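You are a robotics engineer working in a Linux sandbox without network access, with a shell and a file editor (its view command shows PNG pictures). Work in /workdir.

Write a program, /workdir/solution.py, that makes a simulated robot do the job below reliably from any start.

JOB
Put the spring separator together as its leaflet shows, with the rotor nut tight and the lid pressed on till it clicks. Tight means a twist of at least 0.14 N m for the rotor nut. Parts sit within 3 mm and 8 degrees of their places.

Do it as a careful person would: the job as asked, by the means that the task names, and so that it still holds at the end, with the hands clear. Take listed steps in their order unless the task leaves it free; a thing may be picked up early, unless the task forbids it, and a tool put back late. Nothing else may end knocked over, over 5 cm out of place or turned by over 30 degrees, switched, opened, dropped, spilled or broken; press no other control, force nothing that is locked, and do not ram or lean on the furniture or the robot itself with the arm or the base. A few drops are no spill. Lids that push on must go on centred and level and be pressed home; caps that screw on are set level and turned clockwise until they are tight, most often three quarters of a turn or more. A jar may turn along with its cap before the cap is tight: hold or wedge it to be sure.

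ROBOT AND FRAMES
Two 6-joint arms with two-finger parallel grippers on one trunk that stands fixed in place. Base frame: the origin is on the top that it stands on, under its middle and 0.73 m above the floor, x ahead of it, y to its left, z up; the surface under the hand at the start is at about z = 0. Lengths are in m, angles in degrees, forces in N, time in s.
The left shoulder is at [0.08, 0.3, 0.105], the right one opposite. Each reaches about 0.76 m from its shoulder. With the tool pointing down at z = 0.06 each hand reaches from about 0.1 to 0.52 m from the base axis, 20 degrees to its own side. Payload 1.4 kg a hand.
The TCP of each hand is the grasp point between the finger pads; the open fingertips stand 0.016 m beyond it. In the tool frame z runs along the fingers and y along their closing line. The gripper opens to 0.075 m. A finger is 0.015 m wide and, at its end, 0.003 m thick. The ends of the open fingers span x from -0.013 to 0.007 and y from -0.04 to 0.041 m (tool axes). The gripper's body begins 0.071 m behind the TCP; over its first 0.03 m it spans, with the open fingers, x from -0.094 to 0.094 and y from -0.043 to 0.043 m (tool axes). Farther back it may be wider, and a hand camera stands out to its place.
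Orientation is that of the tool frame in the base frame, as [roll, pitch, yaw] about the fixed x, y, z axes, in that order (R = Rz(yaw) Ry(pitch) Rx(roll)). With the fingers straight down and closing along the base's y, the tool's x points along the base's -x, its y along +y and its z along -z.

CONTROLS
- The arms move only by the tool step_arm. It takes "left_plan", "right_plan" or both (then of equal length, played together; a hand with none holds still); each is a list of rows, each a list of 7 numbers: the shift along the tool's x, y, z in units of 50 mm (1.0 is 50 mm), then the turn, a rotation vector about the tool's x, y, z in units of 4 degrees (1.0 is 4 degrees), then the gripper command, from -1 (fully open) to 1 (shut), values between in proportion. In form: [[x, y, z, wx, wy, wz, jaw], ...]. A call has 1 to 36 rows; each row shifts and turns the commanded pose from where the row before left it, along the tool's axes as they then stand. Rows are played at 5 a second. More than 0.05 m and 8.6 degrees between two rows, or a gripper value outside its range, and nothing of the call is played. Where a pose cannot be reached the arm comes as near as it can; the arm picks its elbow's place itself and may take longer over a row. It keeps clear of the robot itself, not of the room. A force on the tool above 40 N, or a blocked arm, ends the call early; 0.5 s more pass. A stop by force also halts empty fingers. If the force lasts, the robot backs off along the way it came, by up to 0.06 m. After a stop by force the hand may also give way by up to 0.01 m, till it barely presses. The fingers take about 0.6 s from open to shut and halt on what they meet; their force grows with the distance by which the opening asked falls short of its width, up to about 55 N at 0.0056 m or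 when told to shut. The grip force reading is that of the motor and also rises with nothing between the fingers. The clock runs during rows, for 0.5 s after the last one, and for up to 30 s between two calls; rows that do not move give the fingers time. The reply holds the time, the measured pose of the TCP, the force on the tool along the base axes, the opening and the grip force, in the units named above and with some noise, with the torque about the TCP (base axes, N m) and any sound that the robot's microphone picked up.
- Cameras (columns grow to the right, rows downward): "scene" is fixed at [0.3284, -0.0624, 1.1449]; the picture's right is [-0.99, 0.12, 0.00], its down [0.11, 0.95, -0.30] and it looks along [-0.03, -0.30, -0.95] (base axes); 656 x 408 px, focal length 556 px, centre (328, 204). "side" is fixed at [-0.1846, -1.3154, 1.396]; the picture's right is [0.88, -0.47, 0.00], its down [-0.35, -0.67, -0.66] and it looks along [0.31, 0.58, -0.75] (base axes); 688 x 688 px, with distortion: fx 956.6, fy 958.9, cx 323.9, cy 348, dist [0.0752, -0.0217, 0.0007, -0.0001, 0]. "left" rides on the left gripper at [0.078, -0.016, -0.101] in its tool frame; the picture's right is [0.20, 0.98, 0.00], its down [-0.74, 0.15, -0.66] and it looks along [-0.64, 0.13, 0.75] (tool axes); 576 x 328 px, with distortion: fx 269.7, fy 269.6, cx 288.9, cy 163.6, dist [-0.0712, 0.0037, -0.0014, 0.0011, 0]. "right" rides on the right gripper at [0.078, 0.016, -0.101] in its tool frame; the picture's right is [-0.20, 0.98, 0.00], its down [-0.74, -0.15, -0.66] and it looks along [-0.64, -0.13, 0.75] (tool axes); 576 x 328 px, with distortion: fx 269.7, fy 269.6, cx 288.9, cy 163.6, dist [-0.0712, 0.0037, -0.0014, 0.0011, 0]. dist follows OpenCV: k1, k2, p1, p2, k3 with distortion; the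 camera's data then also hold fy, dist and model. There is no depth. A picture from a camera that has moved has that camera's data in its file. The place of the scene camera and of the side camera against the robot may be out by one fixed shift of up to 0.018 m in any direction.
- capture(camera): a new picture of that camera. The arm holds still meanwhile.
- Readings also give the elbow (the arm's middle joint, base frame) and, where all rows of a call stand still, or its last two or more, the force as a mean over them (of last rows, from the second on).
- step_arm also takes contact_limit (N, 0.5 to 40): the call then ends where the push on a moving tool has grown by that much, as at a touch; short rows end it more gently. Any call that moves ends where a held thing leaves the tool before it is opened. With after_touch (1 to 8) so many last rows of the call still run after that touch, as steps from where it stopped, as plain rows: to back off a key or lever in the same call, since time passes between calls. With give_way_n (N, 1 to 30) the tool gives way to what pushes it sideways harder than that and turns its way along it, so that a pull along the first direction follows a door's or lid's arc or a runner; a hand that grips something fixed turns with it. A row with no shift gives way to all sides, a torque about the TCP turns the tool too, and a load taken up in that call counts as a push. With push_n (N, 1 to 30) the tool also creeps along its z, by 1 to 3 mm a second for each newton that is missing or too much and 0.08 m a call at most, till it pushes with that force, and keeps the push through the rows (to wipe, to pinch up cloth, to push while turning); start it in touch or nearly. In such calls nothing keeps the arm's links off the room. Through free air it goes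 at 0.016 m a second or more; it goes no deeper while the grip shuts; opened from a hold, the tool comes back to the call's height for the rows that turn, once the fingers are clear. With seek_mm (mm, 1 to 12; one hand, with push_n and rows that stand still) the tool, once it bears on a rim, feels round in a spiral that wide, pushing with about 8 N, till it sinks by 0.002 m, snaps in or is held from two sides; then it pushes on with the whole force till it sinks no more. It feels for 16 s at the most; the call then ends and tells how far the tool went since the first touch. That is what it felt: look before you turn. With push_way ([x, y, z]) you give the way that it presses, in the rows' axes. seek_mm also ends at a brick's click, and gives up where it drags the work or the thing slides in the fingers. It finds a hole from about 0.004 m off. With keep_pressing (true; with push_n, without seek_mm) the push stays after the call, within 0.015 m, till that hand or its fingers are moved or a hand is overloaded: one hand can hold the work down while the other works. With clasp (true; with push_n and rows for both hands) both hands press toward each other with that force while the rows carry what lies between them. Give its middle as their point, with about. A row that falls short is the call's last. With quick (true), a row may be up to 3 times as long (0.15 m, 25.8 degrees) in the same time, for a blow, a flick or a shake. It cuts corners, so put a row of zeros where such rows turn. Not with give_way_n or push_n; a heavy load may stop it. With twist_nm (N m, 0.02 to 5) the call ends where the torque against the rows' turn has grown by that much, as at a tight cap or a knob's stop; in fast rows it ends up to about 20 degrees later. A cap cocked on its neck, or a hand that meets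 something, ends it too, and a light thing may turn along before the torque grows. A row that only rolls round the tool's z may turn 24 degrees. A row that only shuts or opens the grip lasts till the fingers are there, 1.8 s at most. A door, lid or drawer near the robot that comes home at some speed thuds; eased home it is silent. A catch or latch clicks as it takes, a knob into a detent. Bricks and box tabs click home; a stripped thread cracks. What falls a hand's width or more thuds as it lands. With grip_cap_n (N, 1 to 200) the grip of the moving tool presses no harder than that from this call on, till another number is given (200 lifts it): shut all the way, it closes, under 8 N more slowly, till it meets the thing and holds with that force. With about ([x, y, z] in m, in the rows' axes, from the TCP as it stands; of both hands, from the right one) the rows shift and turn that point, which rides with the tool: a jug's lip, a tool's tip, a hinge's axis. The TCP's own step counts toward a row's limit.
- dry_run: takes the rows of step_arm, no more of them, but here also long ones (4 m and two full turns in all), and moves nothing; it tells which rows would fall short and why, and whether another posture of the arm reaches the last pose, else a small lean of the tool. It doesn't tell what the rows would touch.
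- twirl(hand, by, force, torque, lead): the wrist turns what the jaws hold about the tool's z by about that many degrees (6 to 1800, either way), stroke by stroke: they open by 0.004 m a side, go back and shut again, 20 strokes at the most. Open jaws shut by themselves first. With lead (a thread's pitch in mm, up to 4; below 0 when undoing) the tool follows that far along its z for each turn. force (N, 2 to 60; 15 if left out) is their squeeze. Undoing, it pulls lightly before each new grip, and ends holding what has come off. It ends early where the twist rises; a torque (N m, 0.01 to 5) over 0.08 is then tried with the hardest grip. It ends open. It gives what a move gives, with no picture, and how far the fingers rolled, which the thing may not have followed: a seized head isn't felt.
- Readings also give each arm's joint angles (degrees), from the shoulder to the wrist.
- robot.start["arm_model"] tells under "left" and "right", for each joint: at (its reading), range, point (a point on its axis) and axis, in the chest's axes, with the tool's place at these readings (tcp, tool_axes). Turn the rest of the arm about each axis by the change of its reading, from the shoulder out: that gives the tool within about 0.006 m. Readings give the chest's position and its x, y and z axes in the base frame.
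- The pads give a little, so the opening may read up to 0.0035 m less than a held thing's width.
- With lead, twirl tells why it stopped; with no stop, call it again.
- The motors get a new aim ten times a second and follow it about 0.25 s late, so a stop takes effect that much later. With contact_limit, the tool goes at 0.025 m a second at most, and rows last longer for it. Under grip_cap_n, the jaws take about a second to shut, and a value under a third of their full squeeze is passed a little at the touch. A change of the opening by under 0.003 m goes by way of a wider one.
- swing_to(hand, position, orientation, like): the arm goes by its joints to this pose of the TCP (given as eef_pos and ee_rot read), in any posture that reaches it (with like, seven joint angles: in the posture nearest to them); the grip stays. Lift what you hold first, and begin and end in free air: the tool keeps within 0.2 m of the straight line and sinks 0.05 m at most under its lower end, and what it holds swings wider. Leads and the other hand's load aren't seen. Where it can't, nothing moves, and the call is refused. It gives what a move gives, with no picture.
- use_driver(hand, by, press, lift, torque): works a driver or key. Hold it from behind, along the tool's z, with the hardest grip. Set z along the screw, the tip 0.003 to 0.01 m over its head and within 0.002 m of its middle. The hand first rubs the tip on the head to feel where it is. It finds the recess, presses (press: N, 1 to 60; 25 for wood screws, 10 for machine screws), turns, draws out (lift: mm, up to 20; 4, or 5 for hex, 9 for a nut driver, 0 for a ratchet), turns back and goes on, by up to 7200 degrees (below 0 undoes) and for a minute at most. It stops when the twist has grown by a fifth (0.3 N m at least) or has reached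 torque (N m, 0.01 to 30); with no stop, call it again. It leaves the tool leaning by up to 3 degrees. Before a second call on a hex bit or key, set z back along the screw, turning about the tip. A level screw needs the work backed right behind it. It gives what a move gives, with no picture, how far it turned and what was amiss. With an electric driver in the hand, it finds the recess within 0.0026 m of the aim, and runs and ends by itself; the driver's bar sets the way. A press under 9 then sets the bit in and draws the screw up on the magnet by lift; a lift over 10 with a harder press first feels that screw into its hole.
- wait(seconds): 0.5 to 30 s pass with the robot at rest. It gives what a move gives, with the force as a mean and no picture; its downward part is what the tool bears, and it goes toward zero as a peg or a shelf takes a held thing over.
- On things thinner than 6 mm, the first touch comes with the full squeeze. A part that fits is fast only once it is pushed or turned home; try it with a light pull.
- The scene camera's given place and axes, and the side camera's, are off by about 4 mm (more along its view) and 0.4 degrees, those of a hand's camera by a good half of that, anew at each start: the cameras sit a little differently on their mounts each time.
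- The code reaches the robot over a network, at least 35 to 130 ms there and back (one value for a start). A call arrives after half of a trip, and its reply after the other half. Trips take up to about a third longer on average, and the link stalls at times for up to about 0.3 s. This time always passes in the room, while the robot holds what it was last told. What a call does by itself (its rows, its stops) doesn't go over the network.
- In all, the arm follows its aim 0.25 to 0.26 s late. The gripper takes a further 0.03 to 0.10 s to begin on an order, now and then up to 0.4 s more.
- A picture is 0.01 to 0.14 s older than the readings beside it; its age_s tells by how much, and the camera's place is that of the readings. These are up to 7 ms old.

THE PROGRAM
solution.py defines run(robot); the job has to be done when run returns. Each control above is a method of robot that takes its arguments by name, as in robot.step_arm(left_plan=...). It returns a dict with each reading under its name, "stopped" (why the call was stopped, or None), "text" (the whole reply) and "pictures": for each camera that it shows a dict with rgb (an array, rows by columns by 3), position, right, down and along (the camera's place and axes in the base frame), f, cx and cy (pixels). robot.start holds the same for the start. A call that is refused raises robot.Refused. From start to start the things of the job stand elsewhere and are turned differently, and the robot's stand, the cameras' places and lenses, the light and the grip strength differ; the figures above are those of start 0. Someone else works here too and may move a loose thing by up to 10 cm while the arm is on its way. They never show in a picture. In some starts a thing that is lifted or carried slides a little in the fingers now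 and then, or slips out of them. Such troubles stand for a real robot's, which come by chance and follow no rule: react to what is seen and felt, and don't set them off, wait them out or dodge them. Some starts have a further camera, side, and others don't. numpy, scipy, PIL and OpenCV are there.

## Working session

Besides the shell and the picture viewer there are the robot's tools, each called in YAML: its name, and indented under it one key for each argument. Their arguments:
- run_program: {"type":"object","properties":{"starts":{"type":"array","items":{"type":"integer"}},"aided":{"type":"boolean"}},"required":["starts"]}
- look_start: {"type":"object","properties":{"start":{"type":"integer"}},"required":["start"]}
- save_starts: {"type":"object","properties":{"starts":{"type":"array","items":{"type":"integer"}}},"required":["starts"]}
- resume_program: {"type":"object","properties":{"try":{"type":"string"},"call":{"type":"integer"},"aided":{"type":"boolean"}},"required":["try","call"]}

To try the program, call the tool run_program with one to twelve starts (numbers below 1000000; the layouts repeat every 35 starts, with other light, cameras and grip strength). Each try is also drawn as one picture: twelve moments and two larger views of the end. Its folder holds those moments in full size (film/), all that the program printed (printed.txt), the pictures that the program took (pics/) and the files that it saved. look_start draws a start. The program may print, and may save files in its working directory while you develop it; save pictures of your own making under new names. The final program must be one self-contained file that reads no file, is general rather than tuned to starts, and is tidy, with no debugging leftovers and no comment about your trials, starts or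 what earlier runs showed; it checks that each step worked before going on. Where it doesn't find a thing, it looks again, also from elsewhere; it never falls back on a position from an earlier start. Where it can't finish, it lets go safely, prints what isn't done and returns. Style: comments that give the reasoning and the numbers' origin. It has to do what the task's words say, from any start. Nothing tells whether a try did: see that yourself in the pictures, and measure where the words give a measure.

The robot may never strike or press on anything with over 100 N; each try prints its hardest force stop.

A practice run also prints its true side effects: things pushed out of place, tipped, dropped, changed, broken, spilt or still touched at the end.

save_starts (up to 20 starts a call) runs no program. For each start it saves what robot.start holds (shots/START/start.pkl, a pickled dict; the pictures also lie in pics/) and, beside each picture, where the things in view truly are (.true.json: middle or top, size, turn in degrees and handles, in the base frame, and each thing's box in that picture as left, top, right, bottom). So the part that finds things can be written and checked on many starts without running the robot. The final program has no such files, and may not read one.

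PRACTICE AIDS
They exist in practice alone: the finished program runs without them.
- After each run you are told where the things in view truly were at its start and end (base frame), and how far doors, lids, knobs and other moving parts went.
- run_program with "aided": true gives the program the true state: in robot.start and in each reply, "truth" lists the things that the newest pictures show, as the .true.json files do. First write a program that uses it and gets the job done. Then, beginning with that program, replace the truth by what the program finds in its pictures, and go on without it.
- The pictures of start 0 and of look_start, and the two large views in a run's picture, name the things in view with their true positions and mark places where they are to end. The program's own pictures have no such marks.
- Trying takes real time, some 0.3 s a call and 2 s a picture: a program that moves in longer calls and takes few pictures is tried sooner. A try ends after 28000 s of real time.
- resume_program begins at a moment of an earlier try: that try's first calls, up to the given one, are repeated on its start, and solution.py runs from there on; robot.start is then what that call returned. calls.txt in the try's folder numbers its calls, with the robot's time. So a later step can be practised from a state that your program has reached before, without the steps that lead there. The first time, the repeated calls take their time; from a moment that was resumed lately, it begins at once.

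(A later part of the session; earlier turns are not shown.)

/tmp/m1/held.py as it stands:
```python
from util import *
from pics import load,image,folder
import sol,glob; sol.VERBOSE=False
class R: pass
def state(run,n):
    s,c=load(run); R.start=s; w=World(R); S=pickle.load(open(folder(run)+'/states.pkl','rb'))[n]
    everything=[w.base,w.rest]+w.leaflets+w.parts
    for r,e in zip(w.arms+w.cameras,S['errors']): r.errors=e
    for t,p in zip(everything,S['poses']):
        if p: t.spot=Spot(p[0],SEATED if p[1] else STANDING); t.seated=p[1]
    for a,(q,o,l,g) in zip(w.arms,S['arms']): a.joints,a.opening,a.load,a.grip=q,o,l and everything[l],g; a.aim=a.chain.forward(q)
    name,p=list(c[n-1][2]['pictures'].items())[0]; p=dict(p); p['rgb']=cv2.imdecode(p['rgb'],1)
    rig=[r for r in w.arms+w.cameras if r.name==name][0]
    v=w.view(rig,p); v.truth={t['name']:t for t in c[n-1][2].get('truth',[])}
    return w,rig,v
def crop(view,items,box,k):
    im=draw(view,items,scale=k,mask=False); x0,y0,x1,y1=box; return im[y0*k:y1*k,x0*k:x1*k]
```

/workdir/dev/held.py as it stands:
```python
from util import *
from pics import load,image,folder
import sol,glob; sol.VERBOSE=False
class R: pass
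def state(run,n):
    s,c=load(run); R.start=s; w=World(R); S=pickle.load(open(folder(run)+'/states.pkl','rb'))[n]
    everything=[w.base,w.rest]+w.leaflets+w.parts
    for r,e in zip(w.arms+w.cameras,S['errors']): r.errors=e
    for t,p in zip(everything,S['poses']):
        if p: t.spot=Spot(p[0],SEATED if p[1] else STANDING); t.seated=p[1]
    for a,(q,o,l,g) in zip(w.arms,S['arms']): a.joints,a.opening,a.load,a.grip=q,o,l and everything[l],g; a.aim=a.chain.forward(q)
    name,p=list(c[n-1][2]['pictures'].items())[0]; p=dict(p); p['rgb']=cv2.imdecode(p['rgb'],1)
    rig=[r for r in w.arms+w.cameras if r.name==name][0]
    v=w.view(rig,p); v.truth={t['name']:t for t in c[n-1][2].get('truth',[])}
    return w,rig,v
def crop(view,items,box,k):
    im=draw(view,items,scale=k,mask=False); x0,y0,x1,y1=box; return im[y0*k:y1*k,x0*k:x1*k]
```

```bash
cd /workdir/src; sed -n 300,576p p8_work.py
```

```text
        off = twist_of(inverse(arm.pose) @ tool())
        if length(off[:3]) > 3.5:
            arm.barred.append(arm.joints_for(tool()))
            arm.draw_back()
            raise Setback('the hand does not get to the ' + part.name)
        arm.shut()
        log('shut', off, arm.opening, twist_of(inverse(arm.pose) @ tool()))
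        if abs(arm.opening - hold.grasp.width + 1.5) > 4:  # the pads give by up to 3.5 mm
            arm.open()
            arm.draw_back()
            part.spot.seen_by.discard(arm)
            raise Setback('the fingers missed the ' + part.name)
        # The pads centre the part and square it up; along them it stays where it was.
        arm.take(part, motion(off * [1, 0, 1, 0, 1, 0]) @ inverse(hold.grasp.pose))
        part.spot = None

    def check_load(self, arm):
        """Look at what the hand holds. Only from this near does a fallen nut's collar tell which way up it is."""
        world = self.world
        view = world.look(arm)
        if arm.load is world.nut and world.nut.let_downs:
            flipped = arm.grip @ world.nut.rests[2]
            log('  way up', world.fit_load(view, arm.grip)[0], world.fit_load(view, flipped)[0])
            if world.fit_load(view, flipped)[0] > world.fit_load(view, arm.grip)[0] + 0.1:
                arm.take(world.nut, flipped)
                raise Setback('the nut is the other way up')
        world.follow_load(view)

    def lift(self, arm):
        for rider in self.world.parts:
            if rider.carrier is arm.load and rider.seated:
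                rider.lost(rider.pose)
        arm.line(arm.eased(shift(RISE * Z) @ arm.told))
        self.check_load(arm)

    def shove(self, arm, part, tool, by):
        """Push a part along the table; it has to be found anew."""
        self.park(self.world.other(arm))
        arm.gap, before = 0, part.middle
        self.travel(arm, arm.joints_for(arm.drawn_back(tool)))
        self.world.look(arm, search=True)
        if part.spot and length(part.middle - before) < 6:
            tool = shift((part.middle - before) * [1, 1, 0]) @ tool
            arm.close_in(tool)
            if length((tool - arm.pose)[:3, 3]) < 3.5:
                arm.line(shift(by) @ arm.told)
                part.lost(shift(0.8 * by) @ part.pose)
            else:
                arm.barred.append(arm.joints_for(tool))
            arm.draw_back()

    def holding(self, arm, stop=None):
        """The cost of bringing the load, as it is held, to a stop or its seat; and the hold for that."""
        grasp = Grasp(inverse(arm.grip), arm.opening, 0)
        return Station(self.planner, arm, arm.load, self.planner.scene(), stop, [grasp], leave=stop is not None).carry()

    def bring(self, arm, stop=None):
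        """Carry the load to just over a stop or its seat; gives the turn of it that suits the arm best there."""
        for _ in range(3):
            hold = self.holding(arm, stop)[1]
            if not hold:
                break
            arm.gap = hold.gap
            over = shift(arm.load.over * Z) @ arm.load.place if stop is None else shift(RISE * Z) @ stop
            self.travel(arm, arm.joints_for(arm.eased(over @ hold.turned @ hold.grasp.pose)))
            self.check_load(arm)
            slid = twist_of(arm.grip @ hold.grasp.pose)
            if length(slid[:3]) < 3 and length(slid[3:]) < 4:
                return hold.turned
        raise Setback('the %s cannot be put there as it is held' % arm.load.name)

    def release(self, arm, spot):
        part = arm.load
        arm.open()
        part.spot = spot
        arm.draw_back()
        return self.world.look(arm)

    def put_down(self, arm, place):
        held = place @ self.bring(arm, place)
        arm.settle(shift(5 * Z) @ held @ inverse(arm.grip), 2)
        arm.line(shift(-7 * Z) @ arm.told, free=False)
        self.release(arm, Spot(place, STANDING * [0.07, 0.07, 1, 1, 1, 0.05]))

    def set_aside(self, arm):
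        """Put the load down wherever it can be as it is held; if need be tilted, or from a little way up."""
        part = arm.load
        tilted = part.shape.resting(arm.pose @ arm.grip)
        for lies, drop in [*product(part.rests, (0, 4, 8)), *product([tilted], (0, 10, 25))]:
            places = self.planner.free_places(part, [shift(drop * Z) @ lies])
            cost, place = min(((self.holding(arm, place)[0], place) for place in places),
                              key=lambda pair: pair[0], default=(np.inf, None))
            if cost < np.inf:
                self.put_down(arm, place)
                if drop or lies is tilted:
                    part.lost(place)
                return
        raise Setback('there is no place to put the %s down' % part.name)

    # ------------------------------------------------------------ fitting

    def insert(self, arm):
        part, world = arm.load, self.world
        job = Insertion(world, arm, self.bring(arm))
        # The nut goes on near the start of a stroke, leaving room for its twist.
        yaws = self.planner.strokes(arm, part, 6, inverse(arm.grip))[3:] if part is world.nut else ()
        if len(yaws):
            job.turned = turn(Z, yaws[0])
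        try:
            job.hover(part.over)
            for entry in part.entries:
                (job.slot if part is world.gate else job.enter)(entry)
            if not part.slack:
                job.bed()
        except Setback:
            if arm.load:
                job.hover(part.over)
            raise
        if part is world.nut and part.let_downs and not job.catch():
            job.hover(part.over)
            arm.take(part, arm.grip @ part.rests[2])
            raise Setback('the nut is upside down')
        if len(yaws):  # the first stroke starts the thread while the nut is still held level
            job.stroke(yaws[0], yaws[-1])
        if part is world.lid:
            if not job.click():
                job.hover(part.over)
                raise Setback('the lid does not click')
            part.slack = None
        log('seated', part.name, job.offset)
        part.seated = True
        place = part.place @ shift(np.clip(job.height, 0, 7) * (part is world.nut) * Z)
        view = self.release(arm, Spot(place, SLOTTED if part is world.gate else SEATED, part.pivot))
        log('released', part.name, part.offset)
        self.verify(part, view)

    def tighten(self, arm, nut):
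        """Screw the nut down, stroke by stroke. The thread takes about six turns."""
        # One height serves all strokes, as the pads are longer than the nut's travel.
        grasps = [grasp for grasp in nut.grasps if grasp.cost == 0 and grasp.pose[2, 2] < -0.85]
        runs = [self.planner.strokes(arm, nut, 2, grasp.pose) for grasp in grasps]
        grasp, yaws = max(zip(grasps, runs), key=lambda pair: len(pair[1]) + 50 * -pair[0].pose[2, 2])
        if len(yaws) < 5:
            raise Setback('the arm cannot turn the nut')
        log('tighten', yaws[0], yaws[-1], grasp.pose[2, 2])
        tools = nut.place @ shift(2 * Z) @ turn(Z, yaws) @ grasp.pose
        self.park(self.world.other(arm))
        arm.gap = NUT_GAP
        self.travel(arm, arm.joints_for(arm.drawn_back(tools[0])))
        turns = 0
        while nut.slack and turns < 10:
            arm.settle(tools[0], 1.5)
            arm.shut()
            if abs(arm.opening - grasp.width + 1.5) > 4:
                arm.open()
                break
            arm.take(nut, inverse(grasp.pose))
            if Insertion(self.world, arm, turn(Z, yaws[0])).stroke(yaws[0], yaws[-1]):
                nut.slack = None
            arm.open()
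            turns += (yaws[0] - yaws[-1]) / 360
            if nut.slack:
                arm.play(arm.joints_for(tools[length((tools - arm.pose)[:, :3, 0]).argmin()::-1]))
        arm.draw_back()
        nut.spot = Spot(nut.place, SEATED * [1, 1, 3, 1, 1, 1])
        view = self.world.look(arm)
        log('tightened', twist_of(inverse(nut.place) @ nut.pose))
        self.verify(nut, view)
        if nut.slack:
            nut.seated = turns < 10  # if it only spins, it has not taken the thread and is put on anew
            raise Setback('the nut does not come tight')

    def square(self, arm, gate):
        """Stand the gate upright in its slot, by a pinch of its broad faces."""
        pinches = [grasp for grasp in gate.grasps if grasp.width < 12]
        for limit in (3.5, 5, 6):  # a lean is measured to a degree or two; each pinch risks a little
            if length(gate.offset[3:]) < limit:
                gate.slack = None
                return
            hold = limit < 6 and Station(self.planner, arm, gate, self.planner.scene(), gate.place, pinches).carry()[1]
            log('square', gate.offset, hold and (hold.gap, hold.grasp.pose[2, 2]))
            if hold:
                arm.gap, tool = hold.gap, hold.turned @ hold.grasp.pose
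                self.travel(arm, arm.joints_for(arm.drawn_back(gate.place @ tool)))
                self.world.look(arm)
                arm.close_in(gate.place @ tool)
                arm.shut()
                log('pinched', arm.opening, twist_of(inverse(arm.pose) @ gate.place @ tool))
                arm.open()
                arm.draw_back()
                gate.spot = Spot(gate.place, SLOTTED, gate.pivot)
                self.verify(gate)
        gate.seated = False
        raise Setback('the gate leans in its slot')

    def carry_out(self, move):
        """Do a planned move, once the arm has seen the part with its own camera."""
        arm, part = move[:2]
        log('ERRAND', arm.name, part.name, *(['shove>'] if isinstance(move, Shove) else ['seat' if move.stop is None else (move.stop[:3, 3].round(), round(move.stop[2, 1], 1)), 'w', move.hold.grasp.width, 'gap', move.hold.gap, 'down %.2f' % -(part.pose @ move.hold.turned @ move.hold.grasp.pose)[2, 2], 'cam %.0f' % (move.hold.grasp.pose @ arm.eye)[2, 3]]), 't', arm.reply['t'])
        if arm not in self.calibrated:
            self.calibrate(arm, part)
        elif arm not in part.spot.seen_by:
            self.examine(arm, part)
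        elif isinstance(move, Shove):
            self.shove(*move)
        else:
            self.grasp(arm, part, move.hold)
            self.lift(arm)
            self.insert(arm) if move.stop is None else self.put_down(arm, move.stop)
            arm.barred.clear()

    def advance(self):
        """Take the next step that is wanting; tells whether there was one."""
        world = self.world
        for arm in world.arms:
            if arm.load:
                self.set_aside(arm)
        if not world.base.spot:
            self.find(world.base)
        if world.main not in self.calibrated:
            self.choose_homes()
            if len(world.things) < 11:
                self.overlook()
            self.calibrate(world.main, world.base)
        for part in world.parts:
            if part.seated and not part.in_place and part not in (world.rotor, world.nut):
                self.verify(part)
        part = next((part for part in world.parts if part.slack or not part.seated), None)
        if not part:
            view = self.inspect(world.main, world.drum.middle)  # a last look at all that shows from outside
            for part in (world.cup, world.drum, world.gate, world.lid, world.hopper):
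                self.verify(part, view)
            return False
        # Whatever has gone astray is looked for first, lest something be put down on it.
        missing = [thing for thing in [world.rest] + world.parts
                   if not thing.spot and (thing is part or not thing.sought)]
        if missing:
            self.find(missing[-1])
        elif part.seated:
            (self.tighten if part is world.nut else self.square)(world.main, part)
        else:
            self.carry_out(self.planner.next_move(part))
        return True

    def leave(self):
        """Put down what is still held, take the hands away, and tell what isn't done."""
        world = self.world
        for arm in 2 * sorted(world.arms, key=lambda arm: not arm.load):  # one may be in the other's way at first
            arm.barred.clear()
            try:
                if arm.load:
                    self.set_aside(arm)
                self.park(arm)
            except Exception as setback:
                log('SETBACK', setback, '' if isinstance(setback, (Setback, world.robot.Refused)) else 'CRASH ' + traceback.format_exc())
                print('Setback:', setback)
        wanting = [part.name for part in world.parts if part.slack or not part.seated]
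        print('Not fitted: ' + ', '.join(wanting) if wanting else 'The separator is put together.')


def main(robot, fitter=None):
    if not fitter:
        fitter = Fitter(robot)
        fitter.take_stock()
    setbacks = []
    for _ in range(STEPS):
        checkpoint(fitter)
        try:
            if not fitter.advance():
                break
        except Exception as setback:  # whatever went wrong, the next step begins from what is then seen
            log('SETBACK', setback, '' if isinstance(setback, (Setback, robot.Refused)) else 'CRASH ' + traceback.format_exc())
            print('Setback:', setback)
            setbacks.append(str(setback))
            if len(setbacks) == PATIENCE or setbacks.count(str(setback)) == PATIENCE // 3:
                break
    fitter.leave()
```

```bash
cd /workdir/src; cat p4_arm.py
```

```text
# ---------------------------------------------------------------- cameras and arms

class Rig:
    """What carries a camera."""
    table_hue = np.array([0.25, -0.33, 4.7])  # the table's colour when it last saw enough of it


class FixedCamera(Rig):
    """The scene or side camera: up to 18 mm and about 0.4 degrees from its given place."""

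    def __init__(self, name, picture):
        self.name = name
        self.given = frame([picture['right'], picture['down'], picture['along']], picture['position'])
        self.spread = np.array([10, 10, 10, 0.4, 0.4, 0.4])
        self.errors = np.zeros(6)

    def camera(self, joints, errors):
        return self.given @ motion(errors + 0 * joints)


def finger_points():
    """One finger, with y counted outward from its pad: a plate, 12 mm wide and 3 thick at the tip.

    Its front edge is straight, its back slants at 45 degrees and it thickens
    toward the root, as side pictures of the gripper show.
    """
    points = []
    for z in (16, 13, 10, 6, 2, -3, -9, -16, -24, -32, -42, -52, -60):
        back = np.interp(-z, [-16, 32, 42], [-9, -58, -92])
        thick = np.interp(-z, [-16, 17, 52], [3, 10, 27])
        for x in np.linspace(back, 4, 2 + int((4 - back) / (5 if z > -10 else 10))):
            points += [(x, 0, z), (x, thick, z)]
    return np.array(points)


FINGER = finger_points()
TIP = 16       # the fingertips, beyond the TCP
TIP_MIDDLE = -2.5  # their middle, along the tool's x
STIFFNESS = np.array([80, 80, 80, 40, 10, 10])  # of the joints, in N m per radian
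BLOCKED = 16   # N; the joints' friction alone reads as up to 15
WIDEST = 75    # the full opening
BACK = 32      # the hand stops this far short of a part, to look at it
DRAWN_IN = np.array([-35, 115, 75, 90])  # shoulder, elbow and wrist with the hand high and near the arm's foot
UPRIGHT = np.array([-5, 80, 80, 90])     # and with the elbow over the foot, where it is in nobody's way
PALM = np.array([(x, y, -72, 15) for x in (-82, -58, -34, -10) for y in (-40, -14, 14, 40)]
                + [(-44, 0, z, 31) for z in (-100, -130, -160, -190)])
PALM_FACE = np.array([(x, y, z) for x in (-94, -4) for y in (-66, 66) for z in (-62, -90)])
PLATE = np.array([42, 105, 55])  # half the length and width of an arm's mounting plate, and its first joint's height
# The post between the arms: a round foot, then a tube that leans back.
POLE = np.array([(0, 0, z, 54) for z in (10, 40)] + [(-0.36 * (z - 90), 0, z, 34) for z in range(90, 600, 35)])


class Chain:
    """The kinematics of one arm as its readings have them."""

    def __init__(self, start, side):
        model, chest = start['arm_model'][side], np.array(start['chest position'])
        real = [i for i, (low, high) in enumerate(model['range']) if high > low]
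        self.at, self.limits = np.array(model['at'])[real], np.array(model['range'])[real]
        self.points = P = 1000 * (np.array(model['point'])[real] + chest)
        self.axes = A = unit(np.array(model['axis'])[real])
        self.tool = frame(model['tool_axes'], np.array(model['tcp']) + chest)
        # A turning base, three parallel hinges, and two wrist axes that meet: this has a closed inverse.
        wrist = P[5] + A[5] * ((P[4] - P[5]) @ A[5])
        self.wrist = apply(inverse(self.tool), wrist[None])[0]
        out = unit((wrist - P[0]) * [1, 1, 0])
        across = np.cross(Z, out)
        self.shoulder = (P[1] - P[0]) @ out, P[1][2]
        self.links = [length(np.cross(P[i + 1] - P[i], across)) for i in (1, 2)]
        self.links.append(abs((wrist - P[3]) @ np.cross(across, A[4])))
        pointing = self.tool[:3, 2]
        self.signs = np.sign([A[0] @ Z, *(A[1:4] @ across), A[4] @ np.cross(pointing, across), A[5] @ pointing])
        self.zero = self.at - self.signs * self._angles(self.tool)
        # Balls that hold the links, each with the joint that carries it; the wrist's motor stands out along its axis.
        balls = [(0, P[0] * [1, 1, 0] + h * Z, 42) for h in (30, 70, 110)]
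        balls += [(i, P[i] + t * (P[i + 1] - P[i]), 38) for i in (1, 2) for t in np.linspace(0, 1, 7)]
        above = np.cross(unit(P[3] - P[2]), across)  # the forearm leaves the elbow 60 mm above this line
        balls += [(2, P[2] + t * (P[3] - P[2]) + 60 * (1 - t) * above, 38) for t in (0.15, 0.35, 0.55)]
        balls += [(3, wrist + d * unit(P[4] - wrist), 33) for d in (45, 75)]
        self.carriers, self.balls, self.radii = map(np.array, zip(*balls))

    def _angles(self, T):
        R = T[..., :3, :3]
        wrist = T[..., :3, 3] + R @ self.wrist - self.points[0] * [1, 1, 0]
        out = unit(wrist * [1, 1, 0])
        across, pointing = np.cross(Z, out), R[..., 2]
        pitch = np.arctan2((pointing * out).sum(-1), -pointing[..., 2])
        aside = np.arcsin(np.clip((pointing * across).sum(-1), -1, 1))
        upper, fore, last = self.links
        r = length(wrist[..., :2]) - last * np.sin(pitch) - self.shoulder[0]
        h = wrist[..., 2] + last * np.cos(pitch) - self.shoulder[1]
        span = np.hypot(r, h)
        with np.errstate(invalid='ignore'):
            lift = np.arctan2(r, h) - np.arccos((upper ** 2 + span ** 2 - fore ** 2) / (2 * upper * span))
            elbow = np.arccos((span ** 2 - upper ** 2 - fore ** 2) / (2 * upper * fore))
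        hinge = out * np.cos(pitch)[..., None] + Z * np.sin(pitch)[..., None]
        roll = np.arctan2((R[..., 1] * hinge).sum(-1), -(R[..., 0] * hinge).sum(-1))
        swing = np.arctan2(out[..., 1], out[..., 0])
        return np.degrees(np.stack([swing, lift, elbow, np.pi - pitch - lift - elbow, aside, roll], -1))

    def joints_for(self, T):
        """The joint angles for tool poses; NaN where the arm is too short."""
        return self.zero + self.signs * self._angles(T)

    def margin(self, joints):
        """Degrees to the nearest end of a joint."""
        return np.nan_to_num(np.minimum(joints - self.limits[:, 0], self.limits[:, 1] - joints).min(-1), nan=-99)

    def moved(self, joints):
        """How each link has moved since the start."""
        F = turn(self.axes, joints - self.at)
        F[..., :3, 3] = self.points - (F[..., :3, :3] @ self.points[..., None])[..., 0]
        for i in range(1, 6):
            F[..., i, :, :] = F[..., i - 1, :, :] @ F[..., i, :, :]
        return F

    def forward(self, joints):
        return self.moved(joints)[..., 5, :, :] @ self.tool

    def loads(self, joints):
        """The torque of the arm's own weight on each joint (N m), from rough masses of the links."""
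        F, P = self.moved(joints), self.points
        masses = np.array([0, 1.2, 1.0, 0.45, 0.4, 0.7])
        middles = np.vstack([(P[:-1] + P[1:]) / 2, apply(self.tool, np.array([[-40.0, 0, -100]]))])
        middles, points = (apply(F, p[:, None])[..., 0, :] for p in (middles, P))
        beyond = np.triu(np.ones((6, 6))) * masses
        levers = beyond @ middles - beyond.sum(1)[:, None] * points
        axes = (F[..., :3, :3] @ self.axes[..., None])[..., 0]
        return (axes * np.cross(levers, -9.81e-3 * Z)).sum(-1)


class Arm(Rig):
    """An arm with what is known of its errors. Poses here are true ones; the robot gets them as it reads them."""

    # The errors, with how large they may be: the foot's shift and tilt, each
    # joint's zero, how much it gives per N m, and the camera's seat on the hand.
    FOOT, ZERO, GIVE, SEAT = slice(0, 6), slice(6, 12), slice(12, 18), slice(18, 24)
    spread = np.array([6, 6, 3, 0.6, 0.6, 0.01,
                       1, 1, 1, 3, 3, 3,
                       0.001, 0.1, 0.1, 0.4, 0.4, 0.4,
                       2, 2, 4, 0.4, 0.4, 0.4])

    def __init__(self, robot, side):
        self.robot, self.name = robot, side
        self.chain = Chain(robot.start, side)
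        picture = robot.start['pictures'][side]
        self.seat = inverse(self.chain.tool) @ frame(
            [picture['right'], picture['down'], picture['along']], picture['position'])
        lens = self.seat[:3, 3] - 12 * self.seat[:3, 2]
        stalk = [(*(lens * [t, t, 1]), 8) for t in (0, 0.2, 0.4, 0.6)]
        self.body = np.vstack([PALM, stalk, [(*lens, 21)]])
        self.foot = self.chain.points[0] * [1, 1, 0]
        self.errors = np.zeros(len(self.spread))
        self.gap = WIDEST   # how far the fingers are to open
        self.closed = False
        self.load = None    # the thing in the fingers,
        self.grip = None    # its pose in the tool's frame,
        self.anchor = None  # and that pose when it was grasped or last slid
        self.heard = ''     # the sounds since it was grasped
        self.barred = []    # postures that it could not get to
        self.home = np.r_[0, DRAWN_IN, 0]  # where it waits while the other works
        self.read(robot.start)
        self.aim = self.joints  # where the motors' command would bring the joints in free air

    def read(self, reply):
        self.reply = reply
        self.heard += str(reply.get('heard', ''))
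        R = Rotation.from_euler('xyz', reply[self.name + '_ee_rot'], degrees=True).as_matrix()
        self.joints = self.chain.joints_for(frame(R.T, reply[self.name + '_eef_pos']))
        self.opening = 1000 * reply[self.name + '_opening']
        self.force = np.array(reply[self.name + '_ft_force'])
        self.torque = np.array(reply[self.name + '_ft_torque'])

    def _bent(self, joints, errors):
        return joints + errors[..., self.ZERO] + errors[..., self.GIVE] * self.chain.loads(joints)

    def _stand(self, errors):
        return shift(self.foot) @ motion(errors[..., self.FOOT]) @ shift(-self.foot)

    def tool(self, joints, errors=None):
        errors = self.errors if errors is None else errors
        return self._stand(errors) @ self.chain.forward(self._bent(joints, errors))

    def camera(self, joints, errors):
        return self.tool(joints, errors) @ self.seat @ motion(errors[..., self.SEAT])

    @property
    def pose(self):
        return self.tool(self.joints)

    @property
    def told(self):
        """Where the tool would be if nothing held the soft joints back."""
        return self.tool(self.aim)

    @property
    def eye(self):
        """The camera's pose in the tool's frame."""
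        return self.seat @ motion(self.errors[self.SEAT])

    def joints_for(self, T):
        """The readings at which the tool truly is at T."""
        bent = self.chain.joints_for(inverse(self._stand(self.errors)) @ T)
        known = np.nan_to_num(bent)
        joints = known
        for _ in range(3):
            joints = joints + known - self._bent(joints, self.errors)
        return joints + 0 * bent

    def eased(self, T, pivot=None):
        """T, tipped outward just enough for the wrist's range, which ends first high up.

        The pivot (tool frame) stays put: the load's foot, or else the fingertips.
        """
        if pivot is None:
            pivot = self.grip[:3, 3] if self.load else TIP * Z
        point = T[..., :3, 3] + (T[..., :3, :3] @ pivot[..., None])[..., 0]
        axis, tip, eased = np.cross(unit((point - self.foot) * [1, 1, 0]), Z), 0, T
        for _ in range(3):
            over = np.nan_to_num(self.joints_for(eased)[..., 3] - self.chain.limits[3, 1] + 2)
            tip = np.clip(tip + over / 1.5, 0, 10)  # a degree of lean unbends the wrist by about 1.5
            eased = shift(point) @ turn(axis, tip) @ shift(-point) @ T
        return eased

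    def link_balls(self, joints):
        F = self._stand(self.errors) @ self.chain.moved(self._bent(joints, self.errors))
        return apply(F[..., self.chain.carriers, :, :], self.chain.balls[:, None])[..., 0, :]

    @staticmethod
    def fingers(gap):
        one = FINGER + gap / 2 * Y
        return one, one * [1, -1, 1]

    def hand(self, gap):
        """Balls (x, y, z, radius) that stand for the hand, in the tool's frame."""
        points = np.vstack(self.fingers(gap))
        return np.vstack([np.c_[points, np.zeros(len(points))], self.body])

    def outside(self):
        """The same for the hand as it is, with its load."""
        if not self.load:
            return self.hand(self.gap)
        points = apply(self.grip, self.load.shape.points[::6])
        return np.vstack([np.c_[points, np.zeros(len(points))], self.hand(self.opening)])

    def balls(self, joints):
        """Balls for the whole arm in one posture, in the base frame."""
        hand = self.hand(self.opening)
        return np.vstack([np.c_[apply(self.tool(joints), hand[:, :3]), hand[:, 3]],
                          np.c_[self.link_balls(joints), self.chain.radii]])

    def springs(self, force, torque=0 * Z):
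        """How far the joints' command has to lead them (degrees) to press on the load's foot like this (N, N m)."""
        F = self.chain.moved(self.joints)
        axes, points = (F[:, :3, :3] @ self.chain.axes[..., None])[..., 0], apply(F, self.chain.points[:, None])[:, 0]
        levers = ((self.pose @ self.grip)[:3, 3] - points) / 1000
        return np.degrees((axes * (np.cross(levers, force) + torque)).sum(1) / STIFFNESS)

    def play(self, path, free=True):
        """Go through these joint readings; tells whether the last was reached without a stop.

        Rows are relative, so the command itself never shows. But whatever the joints miss
        it by in `free` air is sag, drift or friction, and the next move makes up for most of it.
        """
        path = np.reshape(path, (-1, 6))
        if self.chain.margin(path).min() < -1:
            raise Setback('the %s arm does not reach that far' % self.name)
        path = np.vstack([self.aim, np.clip(path, *self.chain.limits.T)])
        poses = self.chain.forward(np.vstack([self.aim] + [self.joint_line(a, b, 45) for a, b in zip(path, path[1:])]))
        steps = twist_of(inverse(poses[:-1]) @ poses[1:]) / [50, 50, 50, 4, 4, 4]
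        rows = np.c_[steps, np.full(len(steps), 1 if self.closed else 1 - 2 * self.gap / WIDEST)].tolist()
        for first in range(0, len(rows), 36):
            before = self.opening
            self.read(self.robot.step_arm(**{self.name + '_plan': rows[first:first + 36]}))
            if self.reply['stopped'] or extra(self.reply): log('REPLY', self.reply['stopped'], extra(self.reply), 'open', self.opening)
            if self.load and ('left the tool' in str(self.reply['stopped']) or self.opening < before - 6):
                part, self.load, self.aim = self.load, None, self.joints
                part.lost(self.pose @ self.grip)
                self.open()
                self.draw_back()
                raise Setback('the %s slipped out' % part.name)
            if self.reply['stopped'] or any('out of reach' in key for key in self.reply):
                self.aim = self.joints
                return False
        self.aim = path[-1] + 0.7 * free * (self.joints - path[-1])
        return True

    def line(self, goal, free=True):
        """Tell the tool to go straight to a pose, by 6 mm (or degrees) a row at most."""
        told = self.told
        count = int(length(twist_of(inverse(told) @ goal).reshape(2, 3)).max() / 6) + 1
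        return self.play(self.joints_for(between(told, goal, np.arange(1, count + 1) / count)), free)

    def settle(self, goal, within):
        """Go to a pose in free air, and again until the tool is that near to it or meets something."""
        goal = self.eased(goal)
        for _ in range(6):
            if not self.line(goal) or length((goal - self.pose)[:3, 3]) < within or length(self.force) > BLOCKED:
                return

    def close_in(self, goal):
        """Come to a pose along the fingers, from 14 mm short of it."""
        self.settle(goal @ shift(-14 * Z), 2)
        if length(self.force) < BLOCKED:
            self.settle(goal, 1.2)

    def shut(self):
        self.closed = True
        self.play([self.aim] * 2, free=False)

    def take(self, part, grip):
        self.load, self.grip, self.anchor, self.heard = part, grip, grip, ''

    def open(self):
        """Let go, after easing off: a hand that still pressed would jump."""
        self.play(self.joints, free=False)
        self.closed, self.load = False, None
        self.play([self.aim] * 2, free=False)

    def drawn_back(self, T):
        return self.eased(T @ shift(-BACK * Z), TIP * Z)

    def draw_back(self):
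        """Back off along the fingers; near the end of its reach the arm lifts from the shoulder instead."""
        goal = self.drawn_back(self.pose)
        if self.chain.margin(self.joints_for(goal)) > -1:
            self.line(goal)
        else:
            self.play(self.joint_line(self.aim, self.aim - [0, 4, 0, 0, 0, 0], 6))

    def joint_line(self, start, end, step=30):
        """Readings from `start` to `end`, so close that no row goes over `step` mm or 8.2 degrees."""
        poses = self.chain.forward(np.linspace(start, end, 21))
        moves = twist_of(inverse(poses[:-1]) @ poses[1:])
        count = 20 * max(length(moves[:, :3]).max() / step, length(moves[:, 3:]).max() / 8.2)
        return np.linspace(start, end, int(count) + 2)[1:]
```

```bash
cd /workdir/dev; ls -t | head -40 | tr '\n' ' '; echo; cat build.sh resume.sh; cat ../src/p9_debug.py; ls ../shots | tr '\n' ' '; grep -l "Fitter(" *.py | tr '\n' ' '
```

```text
fin.py sol.py e25.py t76.py e24.py t75.py t74.py t73.py e23.py t72.py t71.py t70.py e22.py x_113.py e21.py t65.py t64.py e20.py fc.py t63.py t60.py t62.py t61.py e19.py e18.py final.py e17.py e16.py e15.py t59.py t58.py t57.py e14.py t56.py e13.py t55.py t54.py t53.py t52.py t51.py 
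#!/bin/bash
cd /workdir; cat src/p[0-9]*.py $1 > dev/sol.py; cp dev/sol.py solution.py
#!/bin/bash
# resume.sh FOLDER N [extra.py]: only solution.py is changed
cd /workdir; echo "RESUME = ('/workdir/runs/$1', $2)" > /tmp/res.py; cat src/p[0-9]*.py /tmp/res.py $3 > solution.py

# DEBUG
import pickle, time, traceback, sys, types, io, resource, faulthandler, os
np.set_printoptions(linewidth=200, suppress=True, precision=2)
VERBOSE = True
RESUME = None
LOG = []
MERITS = {}
def log(*a):
    if a == (None,): return
    if VERBOSE: LOG.append(' '.join(map(str, a)))
    if VERBOSE == 2: print(LOG[-1])

def extra(r):
    return {k: v for k, v in r.items() if k not in ('t', 'stopped', 'text', 'pictures', 'truth', 'taken', 'stops so far') and not k.startswith('chest') and not any(k.startswith(s + t) for s in ('left', 'right') for t in ('_', ' joints'))} or ''

def truth(r, *names):
    return [(t['name'][-5:], np.round(1000 * np.array(t['centre'])), t['yaw'], t['tilt']) for t in r.get('truth', []) if t['name'] in names]

class Recorder:
    def __init__(s, robot):
        s.robot, s.start, s.Refused, s.calls = robot, robot.start, robot.Refused, []
    def __getattr__(s, name):
        if name.startswith('__'): raise AttributeError(name)
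        def call(**k):
            if len(s.calls) > 900: raise KeyboardInterrupt('too long')
            try:
                r = getattr(s.robot, name)(**k)
            except s.Refused as e:
                s.calls.append((name, k, str(e))); raise
            c = dict(r); c['pictures'] = {n: {**p, 'rgb': cv2.imencode('.png', p['rgb'])[1]} for n, p in r.get('pictures', {}).items()}
            s.calls.append((name, k, c))
            if name == 'capture': log('[%d]' % len(s.calls))
            return r
        return call
    def save(s):
        with open('log.txt', 'w') as f: f.write('\n'.join(LOG) + '\n')
        with open('rec.pkl', 'wb') as f: pickle.dump((dict(s.start), s.calls), f)
        with open('states.pkl', 'wb') as f: pickle.dump(STATES, f)
        with open('ckpt.pkl', 'wb') as f: pickle.dump(CKPT, f)

STATES, CKPT = {}, {}
_view = World.view
def _spy(w, rig, picture=None):
    v = _view(w, rig, picture)
    if hasattr(w.robot, 'calls'):
        everything = [w.base, w.rest] + w.leaflets + w.parts
        STATES[len(w.robot.calls)] = dict(errors=[r.errors.copy() for r in w.arms + w.cameras], poses=[t.spot and (t.pose.copy(), t.seated) for t in everything],
            arms=[(a.joints, a.opening, a.load and everything.index(a.load), a.grip) for a in w.arms])
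    return v
World.view = _spy

def _shared(w):
    out = {'robot': w.robot}
    for i, t in enumerate([w.base, w.rest] + w.leaflets + w.parts):
        out['shape%d' % i] = t.shape
        if t in w.parts: out['grasps%d' % i] = t.grasps
    return out

def checkpoint(fitter):
    w = fitter.world
    if not hasattr(w.robot, 'calls'): return
    ids = {id(v): k for k, v in _shared(w).items()}
    class P(pickle.Pickler):
        def persistent_id(s, o):
            if isinstance(o, type) and globals().get(o.__name__) is o and o.__module__ == Fitter.__module__: return 'class:' + o.__name__
            return ids.get(id(o))
    replies = [a.reply for a in w.arms]
    for a in w.arms: a.reply = {k: v for k, v in a.reply.items() if k != 'pictures'}
    f = io.BytesIO()
    try: P(f).dump(fitter)
    except Exception as e: log('ckpt failed', e)
    CKPT[len(w.robot.calls)] = f.getvalue(); log('CKPT', len(w.robot.calls), 'rss', resource.getrusage(resource.RUSAGE_SELF).ru_maxrss // 1024, 'cpu %.0f' % time.process_time())
    if isinstance(w.robot, Recorder) and getattr(w.robot, 'live') is True:
        with open('log.txt', 'w') as f: f.write('\n'.join(LOG) + '\n')
        with open('ckpt.pkl', 'wb') as f: pickle.dump(CKPT, f)
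        if not os.path.exists('rec.pkl'):
            with open('rec.pkl', 'wb') as f: pickle.dump((dict(w.robot.start), []), f)

def restore(folder, n, robot):
    start = pickle.load(open(folder + '/rec.pkl', 'rb'))[0]
    w = World(types.SimpleNamespace(start=start)); w.robot = robot; shared = _shared(w)
    class U(pickle.Unpickler):
        def persistent_load(s, k): return globals()[k[6:]] if k.startswith('class:') else shared[k]
    f = U(io.BytesIO(pickle.load(open(folder + '/ckpt.pkl', 'rb'))[n])).load()
    for a, b in zip(f.world.parts, w.parts):
        for k in ('grasps', 'tips', 'rests', 'slants', 'entries', 'over', 'twist'): setattr(a, k, getattr(b, k))
    Spot.vague = False; Thing.way_up = 1
    return f, start

def run(robot):
    faulthandler.enable(open('fault.txt', 'w'))
    robot = Recorder(robot); robot.live = True; t0 = time.time(), time.process_time()
    try:
        fitter = None
        if RESUME:
            fitter, robot.start = restore(*RESUME, robot)
            robot.calls = [('skip', {}, '')] * RESUME[1]
        main(robot, fitter)
    except BaseException:
        log(traceback.format_exc()); print(traceback.format_exc()[-600:])
    print('calls', len(robot.calls), 'real %.0f cpu %.0f' % (time.time() - t0[0], time.process_time() - t0[1]), 'rss', resource.getrusage(resource.RUSAGE_SELF).ru_maxrss // 1024)
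    robot.save()
0 1 10 11 12 13 14 15 16 17 18 19 2 20 21 22 23 24 25 26 27 28 29 3 30 31 32 33 34 4 5 6 7 8 9 exp3.py exp6.py fin.py final.py mock.py sol.py t26.py 
```

save_starts:
  starts: [321]

```text
shots/321: start.pkl, pics/000_scene.true.json, pics/000_right.true.json, pics/000_left.true.json, pics/000_side.true.json
```

```bash
cd /workdir/dev; cat t76.py | head -40; cat fc.py | head -40; cat t60.py | head -50; grep -n "CKPT\|ERRAND" ../runs/035_start146/log.txt | head -50
```

```text
from held import *
for key,ns in (('38s156',(82,136,138,202,217,220,140,206)),('36s142',(141,147,162,166,145,164)),('38s155',(89,111))):
    for n in ns:
        try: w,rig,v=state(key,n)
        except KeyError: continue
        t=w.nut
        if not t.spot: continue
        others=w.others(v,t); D=np.diag(np.array([1.5,1.5,1.2,1.5,1.5,2])**2)
        f=v.find_near(t,v.from_base@t.pose,others,D); out=[]
        rests=[t.rests[0]] if abs(t.pose[2,2])<0.5 else [turn(Z,a)@t.rests[1] for a in range(0,360,60)]
        for r in rests:
            g=v.find_near(t,v.from_base@shift(t.middle*[1,1,0])@r,others,D); out.append(round(float(g.merit),2) if g else 0)
        print(key,n,'d %.0f'%length(v.pose[:3,3]-t.middle),'up %.0f'%t.pose[2,2],'merit %.2f'%(f.merit if f else 0),'wrong rest',out,flush=True)
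import pickle,sys,numpy as np
r,s=sys.argv[1].split('s'); start,calls=pickle.load(open('/workdir/runs/%03d_start%s/rec.pkl'%(int(r),s),'rb'))
side=sys.argv[4] if len(sys.argv)>4 else 'right'
for i in range(int(sys.argv[2]),int(sys.argv[3])+1):
    n,k,c=calls[i-1]
    if n=='step_arm' and isinstance(c,dict): print(i,len(k.get(side+'_plan',[])),c['t'],c[side+'_eef_pos'],c[side+'_ft_force'],c[side+'_joint angles'],c[side+'_opening'],c['stopped'] or '')
import glob,pickle,sys,re
for f in sorted(glob.glob('/workdir/runs/'+sys.argv[1]+'_*/rec.pkl')):
    s,c=pickle.load(open(f,'rb'))
    ys=[]
    for n,(name,k,r) in enumerate(c):
        if isinstance(r,dict):
            for t in r.get('truth',[]):
                if t['name']=='orange rotor' and abs(t['centre'][2]-0.086)<0.002:
                    y=(t['yaw']+45)%90-45
                    if not ys or ys[-1][1]!=y: ys.append((n,y))
    print(f.split('/')[3],ys)
48:CKPT 2 rss 205 cpu 10
82:ERRAND right catch cup seat w 55 gap 71 down 1.00 cam 158 t 56.1
107:CKPT 46 rss 212 cpu 16
108:ERRAND right rotor seat w 20 gap 36 down 0.97 cam 106 t 95.0
147:CKPT 78 rss 212 cpu 20
148:ERRAND right rotor nut seat w 24.2 gap 40.2 down 0.97 cam 97 t 135.4
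184:CKPT 110 rss 212 cpu 23
200:CKPT 113 rss 222 cpu 30
292:CKPT 254 rss 222 cpu 32
296:ERRAND right drum (array([331.,  38.,  40.]), np.float64(-1.0)) w 24 gap 40 down 0.71 cam 17 t 413.5
306:CKPT 256 rss 222 cpu 54
308:ERRAND right drum (array([108., -80.,   0.]), np.float64(0.0)) w 24 gap 40 down 0.87 cam 92 t 428.2
325:CKPT 271 rss 222 cpu 62
326:ERRAND right drum seat w 24 gap 40 down 0.97 cam 166 t 469.8
364:CKPT 301 rss 222 cpu 66
366:ERRAND right chute gate (array([ 400., -262.,    6.]), np.float64(0.0)) w 21.6 gap 37.6 down 0.98 cam -32 t 521.7
381:CKPT 316 rss 222 cpu 91
382:ERRAND right chute gate seat w 21.6 gap 37.6 down 0.87 cam 10 t 571.5
443:CKPT 348 rss 222 cpu 95
444:CKPT 348 rss 222 cpu 95
445:ERRAND right lid seat w 32 gap 48 down 0.92 cam 94 t 614.5
480:CKPT 372 rss 222 cpu 98
481:ERRAND right hopper seat w 56 gap 72 down 0.92 cam 112 t 646.9
507:CKPT 395 rss 222 cpu 101
```

```bash
cd /workdir/src; sed -n 1,203p p5_world.py
```

```text
# ---------------------------------------------------------------- what is where

# How sure a place is, as a shift and a turn about the base axes.
STANDING = np.array([30, 30, 0.2, 0.2, 0.2, 30])   # flat on the table, anywhere
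PROPPED = np.array([30, 30, 4, 8, 8, 30])          # perhaps on the edge of something
SEATED = np.array([1.5, 1.5, 1, 1.5, 1.5, 3])       # in its seat, with the play that it has there
SLOTTED = np.array([0.8, 0.8, 1.2, 6, 6, 3])       # the gate, which can lean about its slot
ASKEW = np.array([3, 3, 4, 4, 4, 4])               # at its seat, but perhaps not in it
HELD = np.array([0.5, 0.6, 0.5, 1, 1.5, 1.5])      # just grasped, along and about the tool's axes
SLIDE = np.array([2, 0.7, 3, 2, 5, 3])             # after sliding in the fingers
LEEWAY = np.array([1, 1, 1, 1.5, 1.5, 1.5])        # added when searching, in case of a nudge
SQUARE = np.eye(4)[None]
WOBBLE = np.array([0.2, 0.2, 0.2, 0.06, 0.06, 0.06])  # what the arm's error model leaves unexplained


class Spot:
    """One place of a thing, from being put there until being moved. Its pictures stay true for the arms' errors."""

    def __init__(self, pose, spread, pivot=0):
        """The `spread` holds for the point `pivot` mm up the thing's axis."""
        self.pose, self.first, self.spread, self.pivot = pose, pose, spread, pivot
        self.seen_by, self.doubted, self.propped = set(), False, spread is PROPPED
        self.vague = False  # seen only from afar after a fall, which doesn't tell which way up it is
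        self.plainness = 0.8 if self.propped else 1  # edges are fainter in the shade of a prop
        own = np.kron(np.eye(2), pose[:3, :3]) @ adjoint(shift(-pivot * Z))
        self.firmness = own.T @ np.diag(1 / spread ** 2.0) @ own


class Thing:
    pivot = 0  # the height about which it leans, if it does

    def __init__(self, name, shape, colour, period, rests=((0, 0, 0),)):
        """It looks the same after a turn by `period` (0 if round). `rests` are the turns
        with which it can lie on the table: the usual one, then those after a fall."""
        self.name, self.shape, self.colour, self.period = name, shape, colour, period
        self.rests = [shape.resting(motion([0, 0, 0, *rest])) if any(rest) else np.eye(4) for rest in rests]
        self.spot = None
        self.seated = self.sought = False
        self.let_downs = []  # places where it was expected and wasn't
        self.way_up = 1      # and how it stood there: from 1 for upright to -1 for upside down

    def lost(self, place):
        if not (self.spot and self.spot.vague):
            self.way_up = place[2, 2]
        self.let_downs.append(apply(place, self.shape.middle[None])[0])
        self.spot, self.seated, self.sought = None, False, False

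    @property
    def pose(self):
        return self.spot.pose

    @property
    def middle(self):
        return apply(self.pose, self.shape.middle[None])[0]

    def distance(self, points):
        return self.shape.distance(apply(inverse(self.pose), points))


class Grasp(NamedTuple):
    pose: np.ndarray  # of the tool, in the part's frame
    width: float
    cost: float


class Part(Thing):
    """A thing to be fitted: how it is held, and where it goes."""
    grasps = ()
    slants = SQUARE  # how it may stand to its seat as it goes in
    tips = SQUARE, SQUARE  # how it may be tipped when it is left on the table, standing and lying
    loose = slack = None  # the mm and degrees that it may be off until it is tightened, squared or pressed home

    def held(self, width, faces, depths, asides=(0,), cost=0, leans=np.arange(0, 136, 7.5)):
        """Add grasps, leaning every way. The pads close across `width` along the y of the frames `faces`,
        with the fingertips `depths` beyond their origins; the deeper the better."""
        choices = product(range(len(faces)), np.union1d(leans, np.negative(leans)), depths, asides)
        face, lean, deep, aside = np.transpose(list(choices))
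        poses = faces[face.astype(int)] @ turn(Y, lean) @ DOWN @ shift(np.c_[aside - TIP_MIDDLE, 0 * deep, deep - TIP])
        # The fingers have to miss the rest of the part, open or shut, even when 1.5 mm too deep.
        fingers = np.vstack(Arm.fingers(width + 2) + Arm.fingers(width + 16)) + 1.5 * Z
        fingers = fingers[fingers[:, 2] > -45]
        free = np.concatenate([self.shape.distance(apply(some, fingers).reshape(-1, 3)).reshape(len(some), -1).min(1)
                               for some in np.array_split(poses, 1 + len(poses) // 40)]) > 0.29  # to save memory
        costs = cost + 2 * (max(depths) - deep) + np.abs(aside - np.median(asides))
        self.grasps += tuple(Grasp(pose, width, cost) for pose, cost in zip(poses[free], costs[free]))

    def fitted(self, carrier, at, entries, over, twist):
        """Its foot comes to lie `at` in the carrier's frame. It comes straight down from `over` mm higher,
        and has to be on its mark at each of the heights `entries`, where it may be twisted to and fro."""
        self.carrier, self.seat, self.entries, self.over, self.twist = carrier, shift(at), entries, over, twist

    @property
    def place(self):
        return (self.carrier.pose if self.carrier.seated else self.carrier.place) @ self.seat

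    @property
    def offset(self):
        """How far its middle is from where it belongs, and how it is turned."""
        middle = shift(self.shape.middle)
        offs = twist_of(inverse(self.place @ self.turns @ middle) @ self.pose @ middle)
        return offs[np.abs(offs[:, 5]).argmin()] * [1, 1, 1, 1, 1, bool(self.period)]

    @property
    def in_place(self):
        """Within 2.5 mm and 6 degrees of its seat, inside the job's 3 and 8."""
        off, (proud, lean) = self.offset, self.slack or (0, 0)
        return max(length(off[:2]), off[2] - proud) < 2.5 and length(off[3:]) < 6 + lean

    @property
    def turns(self):
        """The turns about its axis that make no difference."""
        return turn(Z, np.arange(0, 360, self.period or 15))


class Survey:
    """All fits so far, solved together for the places of the things and the errors of the cameras and arms."""

    def __init__(self, rigs):
        self.rigs, self.spots, self.sightings = rigs, [], []
        self.solve()

    @staticmethod
    def whitened(fit):
        """The fit as six equations of unit noise, root @ twist = target, allowing for the camera's wobble."""
        A = adjoint(inverse(fit.pose))
        keep = inverse(np.eye(6) + fit.H @ (A @ np.diag(WOBBLE ** 2) @ A.T + fit.slop))
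        values, vectors = np.linalg.eigh(keep @ fit.H)
        roots = np.sqrt(np.maximum(values, 1e-4))
        return roots[:, None] * vectors.T, vectors.T @ keep @ fit.b / roots

    def surprise(self, fit, spot):
        """Chi squared of the fit against what was known; about 6 if the thing is still at this spot."""
        root, target = self.whitened(fit)
        miss = target - root @ twist_of(inverse(fit.view.pose @ fit.pose) @ spot.pose)
        return miss @ np.linalg.solve(np.eye(6) + root @ self.doubt(fit.view, spot) @ root.T, miss)

    def add(self, fit, spot):
        if spot not in self.spots:
            self.spots.append(spot)
        self.sightings.append((fit.view.rig, fit.view.joints, spot, fit.pose, *self.whitened(fit)))
        self.solve()
        fit.view.refresh()

    def _columns(self, owner):
        first = 0
        for other in self.rigs + self.spots:
            size = 6 if isinstance(other, Spot) else len(other.errors)
            if other is owner:
                return np.arange(first, first + size)
            first += size

    @staticmethod
    def _offsets(rig, joints, places, seen):
        """The twist from each fit to where the survey has the thing, and its change with the rig's errors."""
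        errors = rig.errors + 1e-3 * np.eye(len(rig.errors) + 1)[:, None, 1:]
        twists = twist_of(inverse(rig.camera(joints, errors) @ seen) @ places)
        return twists[0], np.moveaxis(twists[1:] - twists[0], 0, -1) / 1e-3

    def solve(self, rounds=2):
        size = sum(len(rig.errors) for rig in self.rigs) + 6 * len(self.spots)
        columns = {owner: self._columns(owner) for owner in self.rigs + self.spots}
        for lap in range(rounds):
            H, b = np.zeros((size, size)), np.zeros(size)
            for spot in self.spots:
                H[np.ix_(columns[spot], columns[spot])] = spot.firmness
                b[columns[spot]] = spot.firmness @ twist_of(inverse(spot.pose) @ spot.first)
            for rig in self.rigs:
                H[columns[rig], columns[rig]] = 1 / rig.spread ** 2
                b[columns[rig]] = -rig.errors / rig.spread ** 2
                own = [sighting for sighting in self.sightings if sighting[0] is rig]
                if not own:
                    continue
                _, joints, spots, seen, roots, wanted = zip(*own)
                places = np.array([spot.pose for spot in spots])
                offsets, slopes = self._offsets(rig, np.array(joints), places, np.array(seen))
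                for i, (spot, root, target) in enumerate(zip(spots, roots, wanted)):
                    miss = target - root @ offsets[i]
                    J = np.hstack([root @ slopes[i], root])
                    # A fit that disagrees with all the rest is a wrong one; a new one gets its say first.
                    fresh = lap == 0 and own[i] is self.sightings[-1]
                    weight = 1 if fresh else 1 / (1 + miss @ miss / 30)
                    both = np.r_[columns[rig], columns[spot]]
                    H[np.ix_(both, both)] += weight * J.T @ J
                    b[both] += weight * J.T @ miss
            self.covariance = inverse(H)
            step = self.covariance @ b
            for rig in self.rigs:
                rig.errors = rig.errors + step[columns[rig]]
            for spot in self.spots:
                spot.pose = spot.pose @ motion(step[columns[spot]])

    def doubt(self, view, spot):
        """The covariance of a spot's pose as this view should see it, in the thing's frame."""
        seen = view.from_base @ spot.pose
        slopes = self._offsets(view.rig, view.joints[None], spot.pose, seen)[1][0]
        A, rig = adjoint(inverse(seen)), self._columns(view.rig)
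        doubt = A @ np.diag(WOBBLE ** 2) @ A.T
        if spot not in self.spots:
            return doubt + slopes @ self.covariance[np.ix_(rig, rig)] @ slopes.T + inverse(spot.firmness)
        J, both = np.hstack([slopes, np.eye(6)]), np.r_[rig, self._columns(spot)]
        return doubt + J @ self.covariance[np.ix_(both, both)] @ J.T
```

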